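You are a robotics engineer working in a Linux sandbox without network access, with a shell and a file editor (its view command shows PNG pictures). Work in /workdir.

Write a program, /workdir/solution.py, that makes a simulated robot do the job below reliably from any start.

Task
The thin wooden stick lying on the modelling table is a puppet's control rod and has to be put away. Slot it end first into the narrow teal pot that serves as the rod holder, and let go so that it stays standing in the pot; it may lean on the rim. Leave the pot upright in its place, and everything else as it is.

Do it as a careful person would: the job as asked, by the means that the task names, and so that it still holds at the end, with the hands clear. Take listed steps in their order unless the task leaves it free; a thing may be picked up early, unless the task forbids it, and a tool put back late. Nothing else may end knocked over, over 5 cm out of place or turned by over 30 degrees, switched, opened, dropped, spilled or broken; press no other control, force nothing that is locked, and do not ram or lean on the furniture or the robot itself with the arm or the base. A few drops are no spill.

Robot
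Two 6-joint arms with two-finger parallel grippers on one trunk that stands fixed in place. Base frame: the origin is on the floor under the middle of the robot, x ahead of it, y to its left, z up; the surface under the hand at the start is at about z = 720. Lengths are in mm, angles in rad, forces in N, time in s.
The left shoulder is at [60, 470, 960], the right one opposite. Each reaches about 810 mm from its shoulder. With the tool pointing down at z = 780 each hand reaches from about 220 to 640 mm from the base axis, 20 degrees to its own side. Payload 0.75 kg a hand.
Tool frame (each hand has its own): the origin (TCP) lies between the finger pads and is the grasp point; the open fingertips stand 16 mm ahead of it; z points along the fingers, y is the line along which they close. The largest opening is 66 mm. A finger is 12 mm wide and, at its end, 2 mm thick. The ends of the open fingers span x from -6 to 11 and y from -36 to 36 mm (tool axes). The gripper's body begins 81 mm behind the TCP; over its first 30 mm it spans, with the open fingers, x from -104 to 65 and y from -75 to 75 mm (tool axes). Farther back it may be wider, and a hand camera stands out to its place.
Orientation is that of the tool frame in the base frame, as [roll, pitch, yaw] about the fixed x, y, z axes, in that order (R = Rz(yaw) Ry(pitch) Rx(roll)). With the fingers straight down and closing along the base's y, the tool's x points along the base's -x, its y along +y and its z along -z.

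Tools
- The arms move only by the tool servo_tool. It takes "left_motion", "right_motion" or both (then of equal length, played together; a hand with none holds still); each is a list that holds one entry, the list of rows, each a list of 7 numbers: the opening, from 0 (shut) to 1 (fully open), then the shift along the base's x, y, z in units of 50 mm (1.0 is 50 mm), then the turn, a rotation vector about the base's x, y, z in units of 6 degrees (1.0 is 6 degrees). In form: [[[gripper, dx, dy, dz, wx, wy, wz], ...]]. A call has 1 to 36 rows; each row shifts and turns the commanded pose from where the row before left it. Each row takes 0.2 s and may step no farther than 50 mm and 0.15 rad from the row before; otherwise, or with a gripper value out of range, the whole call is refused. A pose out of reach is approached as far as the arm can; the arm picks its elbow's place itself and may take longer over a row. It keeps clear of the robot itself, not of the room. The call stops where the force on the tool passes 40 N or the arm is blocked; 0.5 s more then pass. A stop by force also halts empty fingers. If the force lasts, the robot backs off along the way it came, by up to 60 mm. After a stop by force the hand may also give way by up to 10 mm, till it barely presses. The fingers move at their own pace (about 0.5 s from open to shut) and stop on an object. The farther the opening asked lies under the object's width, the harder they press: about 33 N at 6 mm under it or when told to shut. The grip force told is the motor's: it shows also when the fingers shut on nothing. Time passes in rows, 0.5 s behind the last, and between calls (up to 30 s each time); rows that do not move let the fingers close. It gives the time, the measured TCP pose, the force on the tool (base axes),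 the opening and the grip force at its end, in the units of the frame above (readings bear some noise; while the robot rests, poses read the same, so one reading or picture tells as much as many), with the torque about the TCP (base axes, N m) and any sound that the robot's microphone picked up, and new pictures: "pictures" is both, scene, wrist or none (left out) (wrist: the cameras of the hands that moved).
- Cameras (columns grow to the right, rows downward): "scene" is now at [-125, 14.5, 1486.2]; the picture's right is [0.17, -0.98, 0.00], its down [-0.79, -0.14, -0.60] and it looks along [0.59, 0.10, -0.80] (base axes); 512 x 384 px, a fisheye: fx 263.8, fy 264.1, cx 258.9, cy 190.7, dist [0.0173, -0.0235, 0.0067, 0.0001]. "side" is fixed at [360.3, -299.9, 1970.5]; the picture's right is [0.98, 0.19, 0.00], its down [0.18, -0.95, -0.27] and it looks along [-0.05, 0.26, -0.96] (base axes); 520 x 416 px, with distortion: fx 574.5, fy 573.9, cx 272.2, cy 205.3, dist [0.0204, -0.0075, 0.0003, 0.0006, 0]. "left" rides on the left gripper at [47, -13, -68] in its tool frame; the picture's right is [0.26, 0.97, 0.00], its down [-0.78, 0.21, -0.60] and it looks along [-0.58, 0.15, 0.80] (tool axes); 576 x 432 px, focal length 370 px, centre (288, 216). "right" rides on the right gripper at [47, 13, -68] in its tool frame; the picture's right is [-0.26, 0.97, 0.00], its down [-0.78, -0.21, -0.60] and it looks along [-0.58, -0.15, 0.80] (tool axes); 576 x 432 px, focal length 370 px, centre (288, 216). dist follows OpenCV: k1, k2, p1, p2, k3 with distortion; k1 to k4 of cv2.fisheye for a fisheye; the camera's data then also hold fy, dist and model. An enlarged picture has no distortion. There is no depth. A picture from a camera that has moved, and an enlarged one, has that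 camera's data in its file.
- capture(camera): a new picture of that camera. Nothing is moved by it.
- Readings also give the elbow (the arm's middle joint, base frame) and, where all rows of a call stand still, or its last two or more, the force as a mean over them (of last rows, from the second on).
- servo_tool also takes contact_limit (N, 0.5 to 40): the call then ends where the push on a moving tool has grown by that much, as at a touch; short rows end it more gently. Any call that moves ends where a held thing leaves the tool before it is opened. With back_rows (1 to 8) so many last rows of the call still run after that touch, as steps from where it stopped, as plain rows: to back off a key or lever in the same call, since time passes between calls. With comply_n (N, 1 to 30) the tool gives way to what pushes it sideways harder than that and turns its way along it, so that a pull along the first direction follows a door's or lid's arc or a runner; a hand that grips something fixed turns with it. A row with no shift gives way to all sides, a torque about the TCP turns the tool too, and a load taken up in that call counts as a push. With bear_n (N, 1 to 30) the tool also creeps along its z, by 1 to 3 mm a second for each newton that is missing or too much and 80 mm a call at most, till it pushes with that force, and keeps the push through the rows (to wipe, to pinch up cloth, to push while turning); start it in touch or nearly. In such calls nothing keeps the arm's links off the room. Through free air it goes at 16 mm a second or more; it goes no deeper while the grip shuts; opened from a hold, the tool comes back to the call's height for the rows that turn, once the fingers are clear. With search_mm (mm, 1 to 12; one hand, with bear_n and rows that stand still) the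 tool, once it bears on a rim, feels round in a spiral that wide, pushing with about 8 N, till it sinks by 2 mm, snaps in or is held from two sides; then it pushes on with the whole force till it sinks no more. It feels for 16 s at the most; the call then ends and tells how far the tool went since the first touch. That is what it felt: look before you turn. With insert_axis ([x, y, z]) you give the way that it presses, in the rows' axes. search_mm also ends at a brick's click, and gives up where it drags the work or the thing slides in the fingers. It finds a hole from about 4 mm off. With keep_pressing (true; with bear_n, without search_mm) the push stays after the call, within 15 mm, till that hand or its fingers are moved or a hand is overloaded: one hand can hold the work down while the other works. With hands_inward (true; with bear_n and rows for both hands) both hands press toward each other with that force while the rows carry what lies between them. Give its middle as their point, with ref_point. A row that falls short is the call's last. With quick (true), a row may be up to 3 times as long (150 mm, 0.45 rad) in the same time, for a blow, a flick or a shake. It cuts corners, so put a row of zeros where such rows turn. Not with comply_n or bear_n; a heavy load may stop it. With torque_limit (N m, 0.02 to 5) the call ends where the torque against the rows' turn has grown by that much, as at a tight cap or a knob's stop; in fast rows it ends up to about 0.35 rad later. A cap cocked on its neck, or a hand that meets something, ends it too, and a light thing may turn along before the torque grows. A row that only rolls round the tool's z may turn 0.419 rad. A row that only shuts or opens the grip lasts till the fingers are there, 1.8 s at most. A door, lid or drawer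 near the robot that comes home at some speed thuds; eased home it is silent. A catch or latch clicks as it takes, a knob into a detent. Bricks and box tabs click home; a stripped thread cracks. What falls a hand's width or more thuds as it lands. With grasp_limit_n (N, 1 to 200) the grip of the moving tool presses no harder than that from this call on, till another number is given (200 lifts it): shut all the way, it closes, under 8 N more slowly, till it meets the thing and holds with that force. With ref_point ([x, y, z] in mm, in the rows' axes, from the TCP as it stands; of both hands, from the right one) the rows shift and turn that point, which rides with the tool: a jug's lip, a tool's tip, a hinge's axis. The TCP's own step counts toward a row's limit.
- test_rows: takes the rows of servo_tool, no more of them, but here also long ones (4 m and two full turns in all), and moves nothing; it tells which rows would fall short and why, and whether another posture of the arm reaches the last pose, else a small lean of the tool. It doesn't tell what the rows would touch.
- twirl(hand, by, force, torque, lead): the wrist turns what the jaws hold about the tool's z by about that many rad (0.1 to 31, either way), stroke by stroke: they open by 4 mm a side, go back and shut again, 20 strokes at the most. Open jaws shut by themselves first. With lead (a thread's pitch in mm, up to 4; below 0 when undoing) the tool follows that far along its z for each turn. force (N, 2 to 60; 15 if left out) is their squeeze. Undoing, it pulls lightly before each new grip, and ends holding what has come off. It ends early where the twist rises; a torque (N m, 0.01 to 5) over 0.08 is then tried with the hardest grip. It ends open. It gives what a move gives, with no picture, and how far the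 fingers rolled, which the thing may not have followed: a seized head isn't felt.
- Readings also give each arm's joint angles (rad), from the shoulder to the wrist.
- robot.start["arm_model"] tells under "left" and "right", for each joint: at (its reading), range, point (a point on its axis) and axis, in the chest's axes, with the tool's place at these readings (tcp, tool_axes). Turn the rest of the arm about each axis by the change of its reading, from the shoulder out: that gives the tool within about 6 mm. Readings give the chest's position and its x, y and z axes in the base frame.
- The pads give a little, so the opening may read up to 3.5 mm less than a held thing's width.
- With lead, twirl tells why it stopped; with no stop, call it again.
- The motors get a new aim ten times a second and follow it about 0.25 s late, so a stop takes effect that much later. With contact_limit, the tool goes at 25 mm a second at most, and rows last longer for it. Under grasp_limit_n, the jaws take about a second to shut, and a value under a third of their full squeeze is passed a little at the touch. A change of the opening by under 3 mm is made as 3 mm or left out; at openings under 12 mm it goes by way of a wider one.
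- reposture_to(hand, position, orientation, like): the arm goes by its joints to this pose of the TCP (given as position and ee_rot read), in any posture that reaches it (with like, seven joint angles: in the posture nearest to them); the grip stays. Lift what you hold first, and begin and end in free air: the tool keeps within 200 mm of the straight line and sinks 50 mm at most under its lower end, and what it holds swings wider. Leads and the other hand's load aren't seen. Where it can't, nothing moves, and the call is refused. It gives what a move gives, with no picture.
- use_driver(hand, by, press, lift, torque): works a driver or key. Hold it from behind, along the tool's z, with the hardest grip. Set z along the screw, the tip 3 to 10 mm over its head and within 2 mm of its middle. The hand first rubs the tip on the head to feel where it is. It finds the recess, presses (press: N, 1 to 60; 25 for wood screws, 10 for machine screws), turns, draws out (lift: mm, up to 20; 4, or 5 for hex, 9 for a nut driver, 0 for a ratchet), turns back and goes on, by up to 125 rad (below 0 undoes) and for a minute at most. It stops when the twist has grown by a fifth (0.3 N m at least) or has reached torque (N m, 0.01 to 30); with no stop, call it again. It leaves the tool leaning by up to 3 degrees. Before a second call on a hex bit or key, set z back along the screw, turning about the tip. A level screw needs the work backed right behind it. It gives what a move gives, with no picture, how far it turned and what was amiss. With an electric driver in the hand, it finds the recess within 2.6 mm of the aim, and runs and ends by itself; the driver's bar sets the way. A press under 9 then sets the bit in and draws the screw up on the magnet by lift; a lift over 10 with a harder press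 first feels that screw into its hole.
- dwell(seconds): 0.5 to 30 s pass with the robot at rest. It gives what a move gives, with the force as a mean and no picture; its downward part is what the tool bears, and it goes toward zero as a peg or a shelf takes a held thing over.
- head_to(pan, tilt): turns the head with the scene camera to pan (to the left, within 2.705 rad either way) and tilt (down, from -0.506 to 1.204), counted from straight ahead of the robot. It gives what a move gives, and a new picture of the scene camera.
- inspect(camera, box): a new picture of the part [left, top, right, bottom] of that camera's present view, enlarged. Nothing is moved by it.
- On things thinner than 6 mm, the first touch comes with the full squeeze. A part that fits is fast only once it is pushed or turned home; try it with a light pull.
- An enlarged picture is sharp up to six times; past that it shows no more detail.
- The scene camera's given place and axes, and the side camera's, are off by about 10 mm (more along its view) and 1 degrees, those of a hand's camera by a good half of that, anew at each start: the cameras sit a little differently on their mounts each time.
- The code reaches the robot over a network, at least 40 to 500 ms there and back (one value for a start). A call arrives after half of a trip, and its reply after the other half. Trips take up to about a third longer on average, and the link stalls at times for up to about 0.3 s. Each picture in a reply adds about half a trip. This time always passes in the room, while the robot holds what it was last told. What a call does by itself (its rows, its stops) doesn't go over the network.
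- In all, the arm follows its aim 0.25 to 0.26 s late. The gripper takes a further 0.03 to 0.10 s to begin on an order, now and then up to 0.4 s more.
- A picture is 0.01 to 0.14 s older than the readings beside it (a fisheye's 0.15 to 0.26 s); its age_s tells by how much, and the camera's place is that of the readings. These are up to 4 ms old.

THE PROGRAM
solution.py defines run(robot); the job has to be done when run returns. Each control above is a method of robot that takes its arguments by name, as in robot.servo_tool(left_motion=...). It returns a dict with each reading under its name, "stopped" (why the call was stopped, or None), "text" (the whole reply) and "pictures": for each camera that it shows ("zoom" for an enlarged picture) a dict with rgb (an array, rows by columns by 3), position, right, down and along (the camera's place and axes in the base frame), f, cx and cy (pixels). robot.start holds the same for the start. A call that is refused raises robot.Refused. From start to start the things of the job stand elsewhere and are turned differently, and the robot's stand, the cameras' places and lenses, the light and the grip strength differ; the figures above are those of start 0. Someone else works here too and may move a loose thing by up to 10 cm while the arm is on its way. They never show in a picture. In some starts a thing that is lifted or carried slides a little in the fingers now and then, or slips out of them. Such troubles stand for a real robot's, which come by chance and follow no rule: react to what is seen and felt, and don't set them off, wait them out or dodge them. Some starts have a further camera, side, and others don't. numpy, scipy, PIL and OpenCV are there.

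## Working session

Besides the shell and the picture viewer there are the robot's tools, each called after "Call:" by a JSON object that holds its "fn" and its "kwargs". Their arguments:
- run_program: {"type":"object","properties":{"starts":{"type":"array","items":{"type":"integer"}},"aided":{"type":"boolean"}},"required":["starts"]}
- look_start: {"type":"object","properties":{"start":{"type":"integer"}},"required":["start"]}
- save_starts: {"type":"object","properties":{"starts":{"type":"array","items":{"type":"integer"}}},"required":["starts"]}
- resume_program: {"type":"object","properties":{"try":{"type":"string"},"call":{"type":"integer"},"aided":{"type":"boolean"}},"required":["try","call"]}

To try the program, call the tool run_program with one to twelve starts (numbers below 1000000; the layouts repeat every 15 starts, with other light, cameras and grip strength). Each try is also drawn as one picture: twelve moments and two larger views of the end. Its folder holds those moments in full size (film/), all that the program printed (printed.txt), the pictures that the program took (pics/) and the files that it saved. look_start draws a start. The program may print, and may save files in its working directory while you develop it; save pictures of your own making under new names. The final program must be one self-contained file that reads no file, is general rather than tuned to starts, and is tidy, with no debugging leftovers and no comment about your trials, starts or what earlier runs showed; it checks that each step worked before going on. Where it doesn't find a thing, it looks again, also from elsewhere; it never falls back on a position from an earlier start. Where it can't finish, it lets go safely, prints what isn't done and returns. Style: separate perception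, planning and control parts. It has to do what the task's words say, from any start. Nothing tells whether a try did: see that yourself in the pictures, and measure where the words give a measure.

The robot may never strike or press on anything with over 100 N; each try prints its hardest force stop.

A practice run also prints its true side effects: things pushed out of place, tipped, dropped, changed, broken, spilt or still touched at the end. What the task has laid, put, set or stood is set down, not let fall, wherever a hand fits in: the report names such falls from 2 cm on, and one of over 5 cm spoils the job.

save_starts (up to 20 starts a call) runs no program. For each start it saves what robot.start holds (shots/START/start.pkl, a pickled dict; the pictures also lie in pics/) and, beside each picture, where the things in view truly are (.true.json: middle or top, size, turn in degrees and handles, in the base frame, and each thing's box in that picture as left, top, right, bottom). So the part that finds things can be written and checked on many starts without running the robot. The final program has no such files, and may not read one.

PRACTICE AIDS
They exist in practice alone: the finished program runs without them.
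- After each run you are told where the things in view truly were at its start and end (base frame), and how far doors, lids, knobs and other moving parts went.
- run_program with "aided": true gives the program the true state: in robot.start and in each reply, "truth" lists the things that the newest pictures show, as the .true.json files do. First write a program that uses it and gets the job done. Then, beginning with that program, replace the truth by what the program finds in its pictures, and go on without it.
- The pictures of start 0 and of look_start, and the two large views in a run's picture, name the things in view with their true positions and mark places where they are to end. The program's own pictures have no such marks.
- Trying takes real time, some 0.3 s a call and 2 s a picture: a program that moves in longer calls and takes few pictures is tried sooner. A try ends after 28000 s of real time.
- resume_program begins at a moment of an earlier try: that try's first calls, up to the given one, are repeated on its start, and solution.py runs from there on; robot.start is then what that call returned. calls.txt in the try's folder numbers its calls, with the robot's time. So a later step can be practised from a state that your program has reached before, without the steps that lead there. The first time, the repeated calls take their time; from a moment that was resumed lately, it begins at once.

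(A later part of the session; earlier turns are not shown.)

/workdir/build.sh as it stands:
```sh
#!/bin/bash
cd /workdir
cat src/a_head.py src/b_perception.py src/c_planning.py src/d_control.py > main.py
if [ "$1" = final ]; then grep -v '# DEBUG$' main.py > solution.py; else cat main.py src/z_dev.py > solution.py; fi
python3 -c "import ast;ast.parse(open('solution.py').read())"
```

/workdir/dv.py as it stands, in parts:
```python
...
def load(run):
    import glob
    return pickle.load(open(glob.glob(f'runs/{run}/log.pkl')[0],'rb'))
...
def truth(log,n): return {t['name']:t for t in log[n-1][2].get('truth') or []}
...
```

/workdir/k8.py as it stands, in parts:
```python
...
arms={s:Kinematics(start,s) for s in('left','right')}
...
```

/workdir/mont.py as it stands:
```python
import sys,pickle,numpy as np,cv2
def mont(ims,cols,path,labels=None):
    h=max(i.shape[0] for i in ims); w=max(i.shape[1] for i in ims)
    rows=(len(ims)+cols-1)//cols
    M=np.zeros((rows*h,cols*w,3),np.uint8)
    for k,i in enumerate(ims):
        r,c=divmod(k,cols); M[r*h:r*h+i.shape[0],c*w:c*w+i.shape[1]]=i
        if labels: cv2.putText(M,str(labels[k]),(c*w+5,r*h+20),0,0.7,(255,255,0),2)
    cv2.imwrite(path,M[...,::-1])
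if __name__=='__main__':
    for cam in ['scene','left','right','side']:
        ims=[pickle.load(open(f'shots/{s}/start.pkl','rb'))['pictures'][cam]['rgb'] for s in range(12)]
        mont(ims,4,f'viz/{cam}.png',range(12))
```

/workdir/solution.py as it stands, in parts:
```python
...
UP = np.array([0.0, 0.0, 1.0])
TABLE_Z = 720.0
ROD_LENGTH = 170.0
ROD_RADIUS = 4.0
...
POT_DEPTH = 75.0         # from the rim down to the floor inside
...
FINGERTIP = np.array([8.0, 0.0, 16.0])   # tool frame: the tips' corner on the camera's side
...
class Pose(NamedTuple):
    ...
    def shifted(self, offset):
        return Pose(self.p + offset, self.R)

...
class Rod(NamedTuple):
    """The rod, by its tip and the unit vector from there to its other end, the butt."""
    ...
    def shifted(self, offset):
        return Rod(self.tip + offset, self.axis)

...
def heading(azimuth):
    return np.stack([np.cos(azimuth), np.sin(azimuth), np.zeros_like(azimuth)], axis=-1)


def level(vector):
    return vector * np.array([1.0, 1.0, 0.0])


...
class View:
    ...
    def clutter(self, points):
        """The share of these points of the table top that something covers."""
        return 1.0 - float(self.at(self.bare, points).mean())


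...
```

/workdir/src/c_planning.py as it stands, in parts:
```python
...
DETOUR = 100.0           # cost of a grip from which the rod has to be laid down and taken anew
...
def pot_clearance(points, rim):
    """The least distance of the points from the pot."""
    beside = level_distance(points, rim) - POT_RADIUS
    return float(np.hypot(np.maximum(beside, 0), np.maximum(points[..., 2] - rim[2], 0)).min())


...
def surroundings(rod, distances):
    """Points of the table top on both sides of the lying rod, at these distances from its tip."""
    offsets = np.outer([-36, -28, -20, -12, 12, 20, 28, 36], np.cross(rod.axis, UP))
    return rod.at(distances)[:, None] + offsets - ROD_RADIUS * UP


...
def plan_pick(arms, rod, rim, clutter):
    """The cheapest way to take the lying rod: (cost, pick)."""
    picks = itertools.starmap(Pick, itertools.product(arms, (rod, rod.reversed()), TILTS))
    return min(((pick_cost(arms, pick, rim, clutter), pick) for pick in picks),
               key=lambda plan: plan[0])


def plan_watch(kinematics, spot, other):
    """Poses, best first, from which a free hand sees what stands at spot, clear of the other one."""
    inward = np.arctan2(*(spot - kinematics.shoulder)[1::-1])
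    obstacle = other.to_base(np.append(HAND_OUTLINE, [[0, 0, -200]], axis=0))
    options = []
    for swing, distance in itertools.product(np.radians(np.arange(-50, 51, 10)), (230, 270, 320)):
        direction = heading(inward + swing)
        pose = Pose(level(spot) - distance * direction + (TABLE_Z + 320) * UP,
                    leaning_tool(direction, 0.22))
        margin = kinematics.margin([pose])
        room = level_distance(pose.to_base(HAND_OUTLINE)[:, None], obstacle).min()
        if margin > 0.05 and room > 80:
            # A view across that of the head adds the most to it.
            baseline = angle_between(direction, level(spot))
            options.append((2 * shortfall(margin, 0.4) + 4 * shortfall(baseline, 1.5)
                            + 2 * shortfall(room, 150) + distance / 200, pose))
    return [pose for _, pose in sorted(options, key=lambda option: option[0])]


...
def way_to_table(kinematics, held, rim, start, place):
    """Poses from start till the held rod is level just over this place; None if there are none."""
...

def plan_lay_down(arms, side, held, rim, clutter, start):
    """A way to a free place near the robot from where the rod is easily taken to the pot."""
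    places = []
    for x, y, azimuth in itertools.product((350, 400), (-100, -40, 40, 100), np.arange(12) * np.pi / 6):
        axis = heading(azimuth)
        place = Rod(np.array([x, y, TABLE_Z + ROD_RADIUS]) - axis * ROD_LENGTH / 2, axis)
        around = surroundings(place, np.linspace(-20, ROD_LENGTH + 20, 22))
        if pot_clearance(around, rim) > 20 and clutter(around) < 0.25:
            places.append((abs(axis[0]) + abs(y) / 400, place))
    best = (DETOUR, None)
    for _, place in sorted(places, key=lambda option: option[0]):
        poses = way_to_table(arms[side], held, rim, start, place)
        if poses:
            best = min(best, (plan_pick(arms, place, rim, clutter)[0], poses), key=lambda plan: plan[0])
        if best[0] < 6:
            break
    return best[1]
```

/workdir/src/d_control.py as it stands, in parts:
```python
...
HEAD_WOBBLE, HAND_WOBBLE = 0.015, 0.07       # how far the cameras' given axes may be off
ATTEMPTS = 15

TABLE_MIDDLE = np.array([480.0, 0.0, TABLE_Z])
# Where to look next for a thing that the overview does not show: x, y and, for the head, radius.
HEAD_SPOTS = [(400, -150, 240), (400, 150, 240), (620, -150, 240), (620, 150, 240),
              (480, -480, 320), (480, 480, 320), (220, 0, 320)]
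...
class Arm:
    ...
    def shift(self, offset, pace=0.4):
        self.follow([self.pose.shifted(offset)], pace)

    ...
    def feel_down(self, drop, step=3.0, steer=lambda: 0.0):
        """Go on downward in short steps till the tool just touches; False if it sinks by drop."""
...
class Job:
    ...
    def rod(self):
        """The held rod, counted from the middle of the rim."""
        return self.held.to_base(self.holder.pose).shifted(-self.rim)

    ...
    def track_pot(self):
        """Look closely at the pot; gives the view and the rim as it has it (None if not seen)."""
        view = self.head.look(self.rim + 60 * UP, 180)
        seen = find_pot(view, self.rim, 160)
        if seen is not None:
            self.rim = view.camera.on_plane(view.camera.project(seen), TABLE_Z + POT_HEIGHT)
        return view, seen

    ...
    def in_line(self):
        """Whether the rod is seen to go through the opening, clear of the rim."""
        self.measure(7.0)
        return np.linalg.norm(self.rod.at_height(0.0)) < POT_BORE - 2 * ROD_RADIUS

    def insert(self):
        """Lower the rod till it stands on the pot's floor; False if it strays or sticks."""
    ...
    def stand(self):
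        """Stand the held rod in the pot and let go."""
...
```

View /workdir/runs/008_start37/film.png

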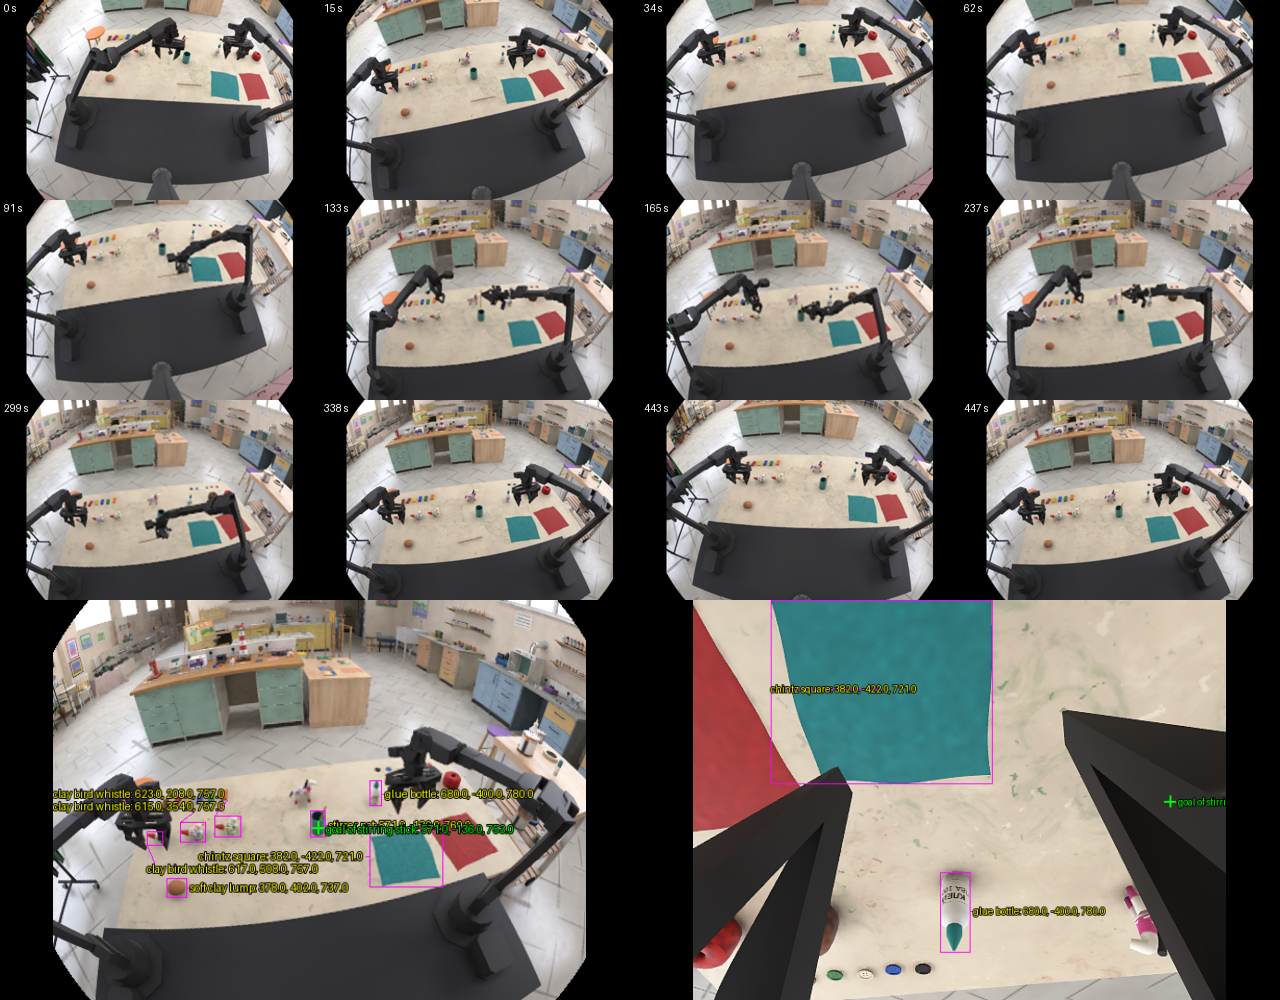

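```bash
cd /workdir && python3 - <<'EOF'
from dv import *
import glob
S=set()
for d in sorted(glob.glob('runs/00[45]*')):
    start,log=load(d[5:])
    t=truth(log,len(log));S.add((tuple(t['stirrer pot']['size']),tuple(t['stirring stick']['size'])))
print(S)
for d in ('006_start22','008_start37'):
    start,log=load(d);print(truth(log,len(log))['stirring stick'])
EOF
./build.sh final; wc -l solution.py; awk 'length>100{print FILENAME":"FNR": "length}' solution.py; python3 -m pyflakes solution.py 2>&1 | head; grep -n -i -E 'debug|start [0-9]|truth|open\(|pickle' solution.py; for n in $(grep -o -E '^(def|class) \w+|^    def \w+|^[A-Z_]+ =' solution.py | awk '{print ($1=="def"||$1=="class")?$2:$1}'); do c=$(grep -c -w $n solution.py); [ $c -lt 2 ] && echo unused $n; done; sed -n '/^class Job/,$p' solution.py
```

```text
{((56.0, 56.0, 80.0), (8.0, 8.0, 170.0))}
{'name': 'stirring stick', 'centre': [552.0, -128.0, 806.0], 'size': [8.0, 8.0, 170.0], 'yaw': 117.0, 'tilt': 18, 'foot_top_z': [724.0, 889.0]}
{'name': 'stirring stick', 'centre': [552.0, -146.0, 806.0], 'size': [8.0, 8.0, 170.0], 'yaw': 117.0, 'tilt': 17, 'foot_top_z': [724.0, 889.0]}
1099 solution.py
solution.py:656: 101
solution.py:699: 104
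solution.py:709: 104
solution.py:1068: 101
python3.13: No module named pyflakes
unused run
class Job:
    def __init__(self, robot):
        self.head = Head(robot)
        self.arms = {side: Arm(robot, side) for side in ("left", "right")}
        self.models = {side: arm.kinematics for side, arm in self.arms.items()}
        self.overview = None     # the table as the head saw it, with the hands out of the way
        self.rim = None          # the middle of the pot's rim
        self.holder = self.arms["right"]
        self.held = None         # the rod in the frame of the holder's tool

    def other(self, arm):
        return self.arms["left" if arm.side == "right" else "right"]

    @property
    def watcher(self):
        return self.other(self.holder)

    @property
    def rod(self):
        """The held rod, counted from the middle of the rim."""
        return self.held.to_base(self.holder.pose).shifted(-self.rim)

    # Looking

    def vantages(self):
        """Views of the table, from the head and then from the hands, each with its middle."""
        yield self.overview, TABLE_MIDDLE
        for x, y, radius in HEAD_SPOTS:
            spot = np.array([x, y, TABLE_Z])
            yield self.head.look(spot, radius), spot
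        for (x, y), arm in itertools.product(HAND_SPOTS, self.arms.values()):
            spot = np.array([x, y, TABLE_Z])
            for pose in plan_watch(arm.kinematics, spot, self.other(arm).pose)[:1]:
                arm.travel(pose)
                view = arm.look(spot)
                arm.rest()
                # The hand's aim is rough; where the pot's place is known, it puts the view right.
                seen = None if self.rim is None else find_pot(view, self.rim, 160)
                if seen is not None:
                    view.camera = view.camera.shifted(self.rim - seen)
                yield view, spot

    def search(self, finder, name):
        for view, spot in self.vantages():
            found = finder(view, spot, 450)
            if found is not None:
                return found
        raise Setback(f"the {name} is not to be seen")

    def track_pot(self):
        """Look closely at the pot; gives the view and the rim as it has it (None if not seen)."""
        view = self.head.look(self.rim + 60 * UP, 180)
        seen = find_pot(view, self.rim, 160)
        if seen is not None:
            self.rim = view.camera.on_plane(view.camera.project(seen), TABLE_Z + POT_HEIGHT)
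        return view, seen

    def survey(self):
        """Look at the table with the hands out of the way; True if the rod stands in the pot."""
        self.clear_hands()
        self.overview, self.rim = self.head.look(TABLE_MIDDLE, 380), None
        self.rim = self.search(find_pot, "pot")
        view, seen = self.track_pot()
        return seen is not None and rod_stands_in_pot(view, seen)

    def watcher_sighting(self):
        view = self.watcher.look(self.rim)
        seen = find_pot(view, self.rim, 160)
        return None if seen is None else sight_rod(view, seen, self.rod, HAND_WOBBLE)

    def measure(self, doubt):
        """See rod and pot together, and from that correct how the rod lies in the hand."""
        view, seen = self.track_pot()
        from_head = None if seen is None else sight_rod(view, seen, self.rod, HEAD_WOBBLE)
        from_hand = self.watcher_sighting()
        if from_hand is None:
            for pose in plan_watch(self.watcher.kinematics, self.rim, self.holder.pose)[::4][:3]:
                self.watcher.travel(pose)
                from_hand = self.watcher_sighting()
                if from_hand:
                    break
        sightings = [sighting for sighting in (from_head, from_hand) if sighting]
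        if not sightings:
            raise Setback("the rod is not to be seen over the pot")
        rod = fit_rod(sightings, self.rod, doubt)
        self.held = rod.shifted(self.rim).to_local(self.holder.pose)

    # Taking the rod

    def inspect_rod(self, rod, tilt):
        """Bring the holder's camera over the lying rod; gives the rod as that camera has it."""
        arm = self.holder
        arm.travel(inspection_pose(rod, tilt).shifted(100 * UP))
        for _ in range(3):
            arm.settle(inspection_pose(rod, tilt), 12)
            seen, butt_shows = refind_lying_rod(arm.look(rod.at(100.0)), rod)
            if seen is None:
                raise Setback("the rod is not where it was")
            moved = np.linalg.norm(seen.butt - rod.butt)
            rod = seen if butt_shows else seen.shifted(30 * seen.axis)
            if butt_shows and moved < 40:
                return rod
        raise Setback("the rod's end is not to be seen")

    def approach_rod(self):
        """Find the rod and bring a hand over it; gives the pick, as that hand has the rod."""
        rod = self.search(find_lying_rod, "rod")
        for _ in range(3):
            cost, pick = plan_pick(self.models, rod, self.rim, self.overview.clutter)
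            if cost == np.inf:
                break
            self.holder = self.arms[pick.side]
            rod = self.inspect_rod(pick.rod, pick.tilt)
            pick = pick._replace(rod=rod)
            if pick_cost(self.models, pick, self.rim, self.overview.clutter) < cost + 4:
                return pick
            self.holder.rest()
        raise Setback("no hand can get at the rod")

    def take(self):
        """Grip the rod near its butt and lift it."""
        _, rod, tilt = self.approach_rod()
        arm = self.holder
        arm.opening = HALF_OPEN
        arm.settle(grasp_pose(rod, tilt).shifted(28 * UP), 6)
        seen, _ = refind_lying_rod(arm.look(rod.at(100.0)), rod)
        if seen is None or np.linalg.norm(seen.butt - rod.butt) > 25:
            raise Setback("the rod is not where it was")
        grasp = grasp_pose(seen, tilt)
        arm.settle(grasp.shifted(12 * UP), 4)
        arm.feel_down(35)
        self.held = seen.to_local(grasp.shifted(seen.axis * ((arm.pose.p - grasp.p) @ seen.axis)))
        arm.grip(SHUT)
        if not arm.holding:
            raise Setback("the fingers have missed the rod")
        arm.shift(80 * UP)

    # Standing it in the pot

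    def carry(self):
        """Bring the rod upright over the pot, and the other hand's camera to where it sees both."""
        for _ in range(3):
            aim = self.rim
            plan = plan_insertion(self.holder.kinematics, self.held, aim, self.holder.pose)
            if plan is None:
                raise Setback("the pot is out of reach with this grip")
            self.holder.follow(plan[1])
            self.track_pot()
            if level_distance(aim, self.rim) < 25:
                break
        for pose in plan_watch(self.watcher.kinematics, self.rim, self.holder.pose)[:1]:
            self.watcher.travel(pose)

    def line_up(self):
        """Bring the tip over the middle of the opening; False if the pot has been moved."""
        aim = self.rim
        for _ in range(8):
            self.measure(20.0)
            if level_distance(aim, self.rim) > 25:
                return False
            rod, R = self.rod, self.holder.pose.R
            off = np.linalg.norm(level(rod.tip))
            if off < 6 and rod.lean < 0.12 and rod.tip[2] > 20:
                return True
            if rod.lean > 0.08:
                R = turn(0.75 * np.cross(rod.axis, UP)) @ R
            height = HOVER if off > 20 or rod.lean > 0.12 else 32
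            goal = Pose(self.rim + height * UP - R @ self.held.tip, R)
            if not can_insert(self.holder.kinematics, goal, self.held, self.rim):
                raise Setback("the rod sits badly in the fingers")
            self.holder.settle(goal, 4)
        raise Setback("the rod could not be lined up with the pot")

    def centring(self):
        return -0.6 * level(self.rod.tip)

    def in_line(self):
        """Whether the rod is seen to go through the opening, clear of the rim."""
        self.measure(7.0)
        return np.linalg.norm(self.rod.at_height(0.0)) < POT_BORE - 2 * ROD_RADIUS

    def insert(self):
        """Lower the rod till it stands on the pot's floor; False if it strays or sticks."""
        arm = self.holder
        # The way down to the rim also takes up the slack, so that a touch is felt from there on.
        for _ in range(6):
            if self.rod.tip[2] > 12:
                arm.shift(self.centring() - min(self.rod.tip[2] - 9, 15.0) * UP)
        touched = False
        for depth in (22, POT_DEPTH - 20):
            if not touched:
                if not self.in_line():
                    return False
                touched = arm.feel_down(self.rod.tip[2] + depth, 10.0, self.centring)
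        if not touched and self.in_line():
            touched = arm.feel_down(self.rod.tip[2] + POT_DEPTH + 20)
        return touched and self.in_line() and self.rod.tip[2] < 20 - POT_DEPTH

    def stand(self):
        """Stand the held rod in the pot and let go."""
        arm = self.holder
        for _ in range(3):
            self.carry()
            if self.line_up() and self.insert():
                arm.grip(OPEN)
                arm.shift(-100 * arm.pose.R[:, 2] + 20 * UP, 0.6)
                return
            self.draw_out()
            self.watcher.rest()
        raise Setback("the rod did not get into the pot")

    # Going back

    def draw_out(self):
        """Lift the rod clear of the pot if it is in or near it."""
        rod = self.rod
        if rod.lean < 0.7 and rod.tip[2] < HOVER - 15 and np.linalg.norm(level(rod.tip)) < 70:
            self.holder.shift((HOVER + 15 - rod.tip[2]) * UP)

    def lay_down(self):
        """Set the rod down, to take it afresh or to leave it; where no way is found, right below."""
        arm = self.holder
        self.draw_out()
        poses = plan_lay_down(self.models, arm.side, self.held, self.rim, self.overview.clutter,
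                              arm.pose)
        if poses:
            arm.follow(poses, 0.7)
        else:
            arm.settle(arm.pose.shifted(-10 * UP), 4)
        arm.feel_down(arm.pose.p[2] - TABLE_Z + 10)
        arm.grip(HALF_OPEN)

    def clear_hands(self):
        self.watcher.rest()
        if self.holder.holding:
            self.lay_down()
        self.holder.rest()


def run(robot):
    job = Job(robot)
    for attempt in range(ATTEMPTS + 1):
        try:
            if job.survey():
                print("Done: the rod stands in the pot.")
                return
            if attempt < ATTEMPTS:
                job.take()
                job.stand()
        except (Setback, robot.Refused) as setback:
            print(f"Setback: {setback}.")
    print("Not done: the rod does not stand in the pot.")
```

```bash
cd /workdir && python3 - <<'EOF'
def sub(path, old, new):
    s=open(path).read()
    assert s.count(old)==1,(path,old[:60],s.count(old))
    open(path,'w').write(s.replace(old,new))
def between(path, a, b, new):
    s=open(path).read()
    i=s.index(a); j=s.index(b,i) if b else len(s)
    open(path,'w').write(s[:i]+new+s[j:])
C='src/c_planning.py';D='src/d_control.py'
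sub(C,'"""Poses, best first, from which a free hand sees what stands at spot, clear of the other one."""','"""Poses, best first, from which a hand sees what stands at spot, clear of the other hand."""')
between(C,'def plan_lay_down(',None,'''def free_places(rim, clutter):
    """Where the rod can lie on the bare table before the robot, the handiest places first."""
    places = []
    for x, y, axis in itertools.product((350, 400), (-100, -40, 40, 100),
                                        heading(np.radians(np.arange(0, 360, 30)))):
        place = Rod(np.array([x, y, TABLE_Z + ROD_RADIUS]) - axis * ROD_LENGTH / 2, axis)
        around = surroundings(place, np.linspace(-20, ROD_LENGTH + 20, 22))
        if pot_clearance(around, rim) > 20 and clutter(around) < 0.25:
            places.append((abs(axis[0]) + abs(y) / 400, place))
    return [place for _, place in sorted(places, key=lambda option: option[0])]


def plan_lay_down(arms, side, held, rim, clutter, start):
    """A way to a free place from where the rod is easily taken to the pot; None if none is."""
    # held is reckoned against the pot and so bears the cameras' offset; here that is taken out.
    offset = FINGERTIP - [0.0, 0.0, ROD_RADIUS] - held.tip
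    held = held.shifted(offset - (offset @ held.axis) * held.axis)
    least, best = DETOUR, None
    for place in free_places(rim, clutter):
        poses = way_to_table(arms[side], held, rim, start, place)
        cost = plan_pick(arms, place, rim, clutter)[0] if poses else np.inf
        if cost < least:
            least, best = cost, poses
        if least < 6:
            break
    return best
''')
sub(D,'''        for _ in range(3):
            aim = self.rim
            plan = plan_insertion''','''        self.track_pot()
        for _ in range(3):
            aim = self.rim
            plan = plan_insertion''')
sub(D,'''    def centring(self):
        return -0.6 * level(self.rod.tip)

''','')
between(D,'    def insert(self):','    def stand(self):','''    def insert(self):
        """Lower the rod till it stands on the pot's floor; False if it strays or sticks."""
        arm = self.holder
        # The way down to the rim also takes up the slack, so that a touch is felt from there on.
        for _ in range(6):
            tip = self.rod.tip
            if tip[2] < 12:
                break
            arm.shift(-0.6 * level(tip) - min(tip[2] - 9, 15.0) * UP)
        for depth, step, centring in INSERTION_STAGES:
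            if not self.in_line():
                return False
            if arm.feel_down(self.rod.tip[2] + depth, step, lambda: -centring * level(self.rod.tip)):
                print("touched", step, self.rod.tip)  # DEBUG
                return self.in_line() and self.rod.tip[2] < 20 - POT_DEPTH
        return False

''')
sub(D,'''ATTEMPTS = 15
''','''ATTEMPTS = 15

# Into the pot: the tip's depth under the rim, the step, and how hard the tip is kept centred.
INSERTION_STAGES = [(22.0, 10.0, 0.6), (POT_DEPTH - 25, 10.0, 0.6), (POT_DEPTH + 20, 3.0, 0.0)]
''')
sub(D,'''            if arm.feel_down(self.rod.tip[2] + depth, step, lambda: -centring * level(self.rod.tip)):
''','''            drop = self.rod.tip[2] + depth
            if arm.feel_down(drop, step, steer=lambda: -centring * level(self.rod.tip)):
''')
sub(D,'"""Set the rod down, to take it afresh or to leave it; where no way is found, right below."""','"""Set the rod down on a free place, or else right below, and let go."""')
EOF
./build.sh; python3 k8.py | head -3; ./build.sh final; awk 'length>100{print FILENAME":"FNR": "length}' solution.py; grep -c DEBUG solution.py; md5sum solution.py
```

```text
direct 0.9233333333333333 relay 0.06333333333333334 [0.73 1.91 4.49 7.32] t 0.32430080999999955 [0.13 0.16 0.19]
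(array([ 0.,  9., 17., 25., 33.]), array([  2,  19, 228,  22,   6]))
[536. -79.] 123 [527.  41.] inf None
0
5360a64bdc4cec4fd089ad331ea1f87a  solution.py
```

Call:
{"fn": "run_program", "kwargs": {"starts": [1001,1002,1003,1004,1005,1006,1007,1008,1009,1010,1011,1012]}}

```text
start 1001: the program ran to its end; ended at 92 s after 68 calls; force stops 0; side effects: none; picture: runs/009_start1001/film.png
truly, at the start (base frame, mm): stirring stick middle [360.0, -155.0, 724.0], turned 0.0 degrees; stirrer pot middle [596.0, -59.0, 760.0], turned -125.0 degrees; chintz square middle [382.0, -422.0, 721.0], its own corners [[282.0, -299.0, 721.0], [257.0, -515.0, 721.0], [476.0, -541.0, 722.0], [500.0, -324.0, 721.0]], 100% lying open
truly, at the end (base frame, mm): stirring stick middle [598.0, -58.0, 809.0], turned 150.0 degrees; stirrer pot middle [596.0, -59.0, 760.0], turned -125.0 degrees; soft clay lump middle [378.0, 402.0, 737.0]; chintz square middle [382.0, -422.0, 721.0], its own corners [[282.0, -299.0, 721.0], [257.0, -515.0, 721.0], [476.0, -541.0, 722.0], [500.0, -324.0, 721.0]], 100% lying open; clay bird whistle middle [615.0, 354.0, 757.0], turned -79.0 degrees; clay bird whistle middle [623.0, 208.0, 757.0], turned -76.0 degrees; clay bird whistle middle [617.0, 508.0, 757.0], turned -81.0 degrees; glue bottle middle [680.0, -400.0, 780.0], turned -90.0 degrees
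Done: the rod stands in the pot.

start 1002: the program ran to its end; ended at 93 s after 67 calls; force stops 0; side effects: none; picture: runs/009_start1002/film.png
truly, at the start (base frame, mm): stirring stick middle [410.0, -105.0, 724.0], turned 0.0 degrees; stirrer pot middle [490.0, 90.0, 760.0], turned 23.0 degrees; chintz square middle [432.0, -372.0, 721.0], its own corners [[332.0, -249.0, 721.0], [307.0, -465.0, 721.0], [526.0, -491.0, 722.0], [550.0, -274.0, 721.0]], 100% lying open; soft clay lump middle [428.0, 452.0, 737.0]
truly, at the end (base frame, mm): stirring stick middle [508.0, 98.0, 801.0], turned 144.0 degrees; stirrer pot middle [490.0, 90.0, 760.0], turned 23.0 degrees; soft clay lump middle [428.0, 452.0, 737.0]; chintz square middle [432.0, -372.0, 721.0], its own corners [[332.0, -249.0, 721.0], [307.0, -465.0, 721.0], [526.0, -491.0, 722.0], [550.0, -274.0, 721.0]], 100% lying open; clay bird whistle middle [665.0, 404.0, 757.0], turned -79.0 degrees; clay bird whistle middle [673.0, 258.0, 757.0], turned -76.0 degrees
Done: the rod stands in the pot.

start 1003: the program ran to its end; ended at 111 s after 81 calls; force stops 0; side effects: none; picture: runs/009_start1003/film.png
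truly, at the start (base frame, mm): stirring stick middle [410.0, -155.0, 724.0], turned 0.0 degrees; stirrer pot middle [571.0, 71.0, 760.0], turned 24.0 degrees; chintz square middle [432.0, -422.0, 721.0], its own corners [[332.0, -299.0, 721.0], [307.0, -515.0, 721.0], [526.0, -541.0, 722.0], [550.0, -324.0, 721.0]], 100% lying open; soft clay lump middle [428.0, 402.0, 737.0]; clay bird whistle middle [673.0, 208.0, 757.0], turned -76.0 degrees
truly, at the end (base frame, mm): stirring stick middle [561.0, 52.0, 806.0], turned -2.0 degrees; stirrer pot middle [571.0, 71.0, 760.0], turned 24.0 degrees; soft clay lump middle [428.0, 402.0, 737.0]; chintz square middle [432.0, -422.0, 721.0], its own corners [[332.0, -299.0, 721.0], [307.0, -515.0, 721.0], [526.0, -541.0, 722.0], [550.0, -324.0, 721.0]], 100% lying open; clay bird whistle middle [665.0, 354.0, 757.0], turned -79.0 degrees; clay bird whistle middle [673.0, 208.0, 757.0], turned -76.0 degrees
Setback: the rod is not where it was.
Done: the rod stands in the pot.

start 1004: the program ran to its end; ended at 96 s after 69 calls; force stops 0; side effects: none; picture: runs/009_start1004/film.png
truly, at the start (base frame, mm): stirring stick middle [360.0, -55.0, 724.0], turned 0.0 degrees; stirrer pot middle [554.0, 175.0, 760.0], turned 94.0 degrees; chintz square middle [382.0, -322.0, 721.0], its own corners [[282.0, -199.0, 721.0], [257.0, -415.0, 721.0], [476.0, -441.0, 722.0], [500.0, -224.0, 721.0]], 100% lying open; clay bird whistle middle [623.0, 308.0, 757.0], turned -76.0 degrees; soft clay lump middle [378.0, 502.0, 737.0]; clay bird whistle middle [615.0, 454.0, 757.0], turned -79.0 degrees
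truly, at the end (base frame, mm): stirring stick middle [551.0, 156.0, 801.0], turned -173.0 degrees; stirrer pot middle [554.0, 175.0, 760.0], turned 94.0 degrees; chintz square middle [382.0, -322.0, 721.0], its own corners [[282.0, -199.0, 721.0], [257.0, -415.0, 721.0], [476.0, -441.0, 722.0], [500.0, -224.0, 721.0]], 100% lying open; soft clay lump middle [378.0, 502.0, 737.0]; clay bird whistle middle [623.0, 308.0, 757.0], turned -76.0 degrees; clay bird whistle middle [615.0, 454.0, 757.0], turned -79.0 degrees; felt square middle [402.0, -602.0, 720.0], its own corners [[263.0, -495.0, 721.0], [292.0, -731.0, 721.0], [532.0, -705.0, 721.0], [503.0, -468.0, 721.0]], 100% lying open; glue bottle middle [680.0, -300.0, 780.0], turned -90.0 degrees
Done: the rod stands in the pot.

start 1005: the program ran to its end; ended at 87 s after 67 calls; force stops 0; side effects: none; picture: runs/009_start1005/film.png
truly, at the start (base frame, mm): stirring stick middle [360.0, -105.0, 724.0], turned 0.0 degrees; stirrer pot middle [471.0, 123.0, 760.0], turned 99.0 degrees; clay bird whistle middle [623.0, 258.0, 757.0], turned -76.0 degrees; soft clay lump middle [378.0, 452.0, 737.0]; clay bird whistle middle [615.0, 404.0, 757.0], turned -79.0 degrees
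truly, at the end (base frame, mm): stirring stick middle [491.0, 120.0, 801.0], turned 164.0 degrees; stirrer pot middle [471.0, 123.0, 760.0], turned 99.0 degrees; chintz square middle [382.0, -372.0, 721.0], its own corners [[282.0, -249.0, 721.0], [257.0, -465.0, 721.0], [476.0, -491.0, 722.0], [500.0, -274.0, 721.0]], 100% lying open; soft clay lump middle [378.0, 452.0, 737.0]; clay bird whistle middle [615.0, 404.0, 757.0], turned -79.0 degrees; clay bird whistle middle [623.0, 258.0, 757.0], turned -76.0 degrees; glue bottle middle [680.0, -350.0, 780.0], turned -90.0 degrees; felt square middle [402.0, -652.0, 720.0], its own corners [[263.0, -545.0, 721.0], [292.0, -781.0, 721.0], [532.0, -755.0, 721.0], [503.0, -518.0, 721.0]], 100% lying open; clay bird whistle middle [617.0, 558.0, 757.0], turned -81.0 degrees
Done: the rod stands in the pot.

start 1006: the program ran to its end; ended at 108 s after 70 calls; force stops 0; side effects: none; picture: runs/009_start1006/film.png
truly, at the start (base frame, mm): stirring stick middle [360.0, -105.0, 724.0], turned 0.0 degrees; stirrer pot middle [642.0, 66.0, 760.0], turned 7.0 degrees; chintz square middle [382.0, -372.0, 721.0], its own corners [[282.0, -249.0, 721.0], [257.0, -465.0, 721.0], [476.0, -491.0, 722.0], [500.0, -274.0, 721.0]], 100% lying open; glue bottle middle [680.0, -350.0, 780.0], turned -90.0 degrees; clay bird whistle middle [623.0, 258.0, 757.0], turned -76.0 degrees
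truly, at the end (base frame, mm): stirring stick middle [631.0, 82.0, 801.0], turned -160.0 degrees; stirrer pot middle [642.0, 66.0, 760.0], turned 7.0 degrees; chintz square middle [382.0, -372.0, 721.0], its own corners [[282.0, -249.0, 721.0], [257.0, -465.0, 721.0], [476.0, -491.0, 722.0], [500.0, -274.0, 721.0]], 100% lying open; soft clay lump middle [378.0, 452.0, 737.0]; clay bird whistle middle [615.0, 404.0, 757.0], turned -79.0 degrees; clay bird whistle middle [623.0, 258.0, 757.0], turned -76.0 degrees; glue bottle middle [680.0, -350.0, 780.0], turned -90.0 degrees; felt square middle [402.0, -652.0, 720.0], its own corners [[263.0, -545.0, 721.0], [292.0, -781.0, 721.0], [532.0, -755.0, 721.0], [503.0, -518.0, 721.0]], 100% lying open
Done: the rod stands in the pot.

start 1007: the program ran to its end; ended at 137 s after 94 calls; force stops 0; side effects: none; picture: runs/009_start1007/film.png
truly, at the start (base frame, mm): stirring stick middle [360.0, -105.0, 724.0], turned 0.0 degrees; stirrer pot middle [547.0, -102.0, 760.0], turned 100.0 degrees; chintz square middle [382.0, -372.0, 721.0], its own corners [[282.0, -249.0, 721.0], [257.0, -465.0, 721.0], [476.0, -491.0, 722.0], [500.0, -274.0, 721.0]], 100% lying open; glue bottle middle [680.0, -350.0, 780.0], turned -90.0 degrees
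truly, at the end (base frame, mm): stirring stick middle [527.0, -109.0, 806.0], turned 30.0 degrees; stirrer pot middle [547.0, -102.0, 760.0], turned 100.0 degrees; soft clay lump middle [378.0, 452.0, 737.0]; chintz square middle [382.0, -372.0, 721.0], its own corners [[282.0, -249.0, 721.0], [257.0, -465.0, 721.0], [476.0, -491.0, 722.0], [500.0, -274.0, 721.0]], 100% lying open; clay bird whistle middle [615.0, 404.0, 757.0], turned -79.0 degrees; clay bird whistle middle [623.0, 258.0, 757.0], turned -76.0 degrees; glue bottle middle [680.0, -350.0, 780.0], turned -90.0 degrees; felt square middle [402.0, -652.0, 720.0], its own corners [[263.0, -545.0, 721.0], [292.0, -781.0, 721.0], [532.0, -755.0, 721.0], [503.0, -518.0, 721.0]], 100% lying open; clay bird whistle middle [617.0, 558.0, 757.0], turned -81.0 degrees
Setback: the rod has slipped out of the fingers.
Done: the rod stands in the pot.

start 1008: the program ran to its end; ended at 87 s after 61 calls; force stops 0; side effects: none; picture: runs/009_start1008/film.png
truly, at the start (base frame, mm): stirring stick middle [360.0, -155.0, 724.0], turned 0.0 degrees; stirrer pot middle [552.0, -101.0, 760.0], turned 97.0 degrees; clay bird whistle middle [623.0, 208.0, 757.0], turned -76.0 degrees; chintz square middle [382.0, -422.0, 721.0], its own corners [[282.0, -299.0, 721.0], [257.0, -515.0, 721.0], [476.0, -541.0, 722.0], [500.0, -324.0, 721.0]], 100% lying open; soft clay lump middle [378.0, 402.0, 737.0]; clay bird whistle middle [615.0, 354.0, 757.0], turned -79.0 degrees
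truly, at the end (base frame, mm): stirring stick middle [555.0, -121.0, 801.0], turned 139.0 degrees; stirrer pot middle [552.0, -101.0, 760.0], turned 96.0 degrees; soft clay lump middle [378.0, 402.0, 737.0]; chintz square middle [382.0, -422.0, 721.0], its own corners [[282.0, -299.0, 721.0], [257.0, -515.0, 721.0], [476.0, -541.0, 722.0], [500.0, -324.0, 721.0]], 100% lying open; clay bird whistle middle [615.0, 354.0, 757.0], turned -79.0 degrees; clay bird whistle middle [623.0, 208.0, 757.0], turned -76.0 degrees; clay bird whistle middle [617.0, 508.0, 757.0], turned -81.0 degrees; glue bottle middle [680.0, -400.0, 780.0], turned -90.0 degrees
Done: the rod stands in the pot.

start 1009: the program ran to its end; ended at 93 s after 67 calls; force stops 0; side effects: none; picture: runs/009_start1009/film.png
truly, at the start (base frame, mm): stirring stick middle [360.0, -105.0, 724.0], turned 0.0 degrees; stirrer pot middle [548.0, 99.0, 760.0], turned -152.0 degrees; chintz square middle [382.0, -372.0, 721.0], its own corners [[282.0, -249.0, 721.0], [257.0, -465.0, 721.0], [476.0, -491.0, 722.0], [500.0, -274.0, 721.0]], 100% lying open; glue bottle middle [680.0, -350.0, 780.0], turned -90.0 degrees
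truly, at the end (base frame, mm): stirring stick middle [563.0, 85.0, 801.0], turned -139.0 degrees; stirrer pot middle [548.0, 99.0, 760.0], turned -152.0 degrees; chintz square middle [382.0, -372.0, 721.0], its own corners [[282.0, -249.0, 721.0], [257.0, -465.0, 721.0], [476.0, -491.0, 722.0], [500.0, -274.0, 721.0]], 100% lying open; soft clay lump middle [378.0, 452.0, 737.0]; clay bird whistle middle [615.0, 404.0, 757.0], turned -79.0 degrees; clay bird whistle middle [623.0, 258.0, 757.0], turned -76.0 degrees; glue bottle middle [680.0, -350.0, 780.0], turned -90.0 degrees; felt square middle [402.0, -652.0, 720.0], its own corners [[263.0, -545.0, 721.0], [292.0, -782.0, 721.0], [532.0, -755.0, 721.0], [503.0, -518.0, 721.0]], 100% lying open; clay bird whistle middle [617.0, 558.0, 757.0], turned -81.0 degrees
Done: the rod stands in the pot.

start 1010: the program ran to its end; ended at 86 s after 70 calls; force stops 0; side effects: none; picture: runs/009_start1010/film.png
truly, at the start (base frame, mm): stirring stick middle [360.0, -105.0, 724.0], turned 0.0 degrees; stirrer pot middle [557.0, -66.0, 760.0], turned 26.0 degrees; clay bird whistle middle [623.0, 258.0, 757.0], turned -76.0 degrees; chintz square middle [382.0, -372.0, 721.0], its own corners [[282.0, -249.0, 721.0], [257.0, -465.0, 721.0], [476.0, -491.0, 722.0], [500.0, -274.0, 721.0]], 100% lying open
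truly, at the end (base frame, mm): stirring stick middle [538.0, -58.0, 805.0], turned 130.0 degrees; stirrer pot middle [557.0, -66.0, 760.0], turned 26.0 degrees; soft clay lump middle [378.0, 452.0, 737.0]; chintz square middle [382.0, -372.0, 721.0], its own corners [[282.0, -249.0, 721.0], [257.0, -465.0, 721.0], [476.0, -491.0, 722.0], [500.0, -274.0, 721.0]], 100% lying open; clay bird whistle middle [615.0, 404.0, 757.0], turned -79.0 degrees; clay bird whistle middle [623.0, 258.0, 757.0], turned -76.0 degrees; clay bird whistle middle [617.0, 558.0, 757.0], turned -81.0 degrees; glue bottle middle [680.0, -350.0, 780.0], turned -90.0 degrees
Done: the rod stands in the pot.

start 1011: the program ran to its end; ended at 78 s after 63 calls; force stops 0; side effects: none; picture: runs/009_start1011/film.png
truly, at the start (base frame, mm): stirring stick middle [360.0, -55.0, 724.0], turned 0.0 degrees; stirrer pot middle [457.0, -35.0, 760.0], turned 10.0 degrees; chintz square middle [382.0, -322.0, 721.0], its own corners [[282.0, -199.0, 721.0], [257.0, -415.0, 721.0], [476.0, -441.0, 722.0], [500.0, -224.0, 721.0]], 100% lying open; clay bird whistle middle [623.0, 308.0, 757.0], turned -76.0 degrees
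truly, at the end (base frame, mm): stirring stick middle [464.0, -17.0, 801.0], turned -175.0 degrees; stirrer pot middle [457.0, -35.0, 760.0], turned 10.0 degrees; chintz square middle [382.0, -322.0, 721.0], its own corners [[282.0, -199.0, 721.0], [257.0, -415.0, 721.0], [476.0, -441.0, 722.0], [500.0, -224.0, 721.0]], 100% lying open; soft clay lump middle [378.0, 502.0, 737.0]; clay bird whistle middle [623.0, 308.0, 757.0], turned -76.0 degrees; clay bird whistle middle [615.0, 454.0, 757.0], turned -79.0 degrees; felt square middle [402.0, -602.0, 720.0], its own corners [[263.0, -495.0, 721.0], [292.0, -731.0, 721.0], [532.0, -705.0, 721.0], [503.0, -468.0, 721.0]], 100% lying open; glue bottle middle [680.0, -300.0, 780.0], turned -90.0 degrees
Done: the rod stands in the pot.

start 1012: the program ran to its end; ended at 92 s after 67 calls; force stops 0; side effects: none; picture: runs/009_start1012/film.png
truly, at the start (base frame, mm): stirring stick middle [360.0, -155.0, 724.0], turned 0.0 degrees; stirrer pot middle [571.0, -136.0, 760.0], turned -158.0 degrees; chintz square middle [382.0, -422.0, 721.0], its own corners [[282.0, -299.0, 721.0], [257.0, -515.0, 721.0], [476.0, -541.0, 722.0], [500.0, -324.0, 721.0]], 100% lying open; clay bird whistle middle [623.0, 208.0, 757.0], turned -76.0 degrees; soft clay lump middle [378.0, 402.0, 737.0]; glue bottle middle [680.0, -400.0, 780.0], turned -90.0 degrees
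truly, at the end (base frame, mm): stirring stick middle [563.0, -119.0, 801.0], turned 138.0 degrees; stirrer pot middle [571.0, -136.0, 760.0], turned -158.0 degrees; soft clay lump middle [378.0, 402.0, 737.0]; chintz square middle [382.0, -422.0, 721.0], its own corners [[282.0, -299.0, 721.0], [257.0, -515.0, 721.0], [476.0, -541.0, 722.0], [500.0, -324.0, 721.0]], 100% lying open; clay bird whistle middle [615.0, 354.0, 757.0], turned -79.0 degrees; clay bird whistle middle [623.0, 208.0, 757.0], turned -76.0 degrees; clay bird whistle middle [617.0, 508.0, 757.0], turned -81.0 degrees; glue bottle middle [680.0, -400.0, 780.0], turned -90.0 degrees
Done: the rod stands in the pot.
```

```bash
cd /workdir && md5sum solution.py && wc -l solution.py && ls runs | tail -20
```

```text
5360a64bdc4cec4fd089ad331ea1f87a  solution.py
1109 solution.py
007_start32
007_start33
007_start34
007_start35
008_start36
008_start37
008_start39
008_start44
009_start1001
009_start1002
009_start1003
009_start1004
009_start1005
009_start1006
009_start1007
009_start1008
009_start1009
009_start1010
009_start1011
009_start1012
```

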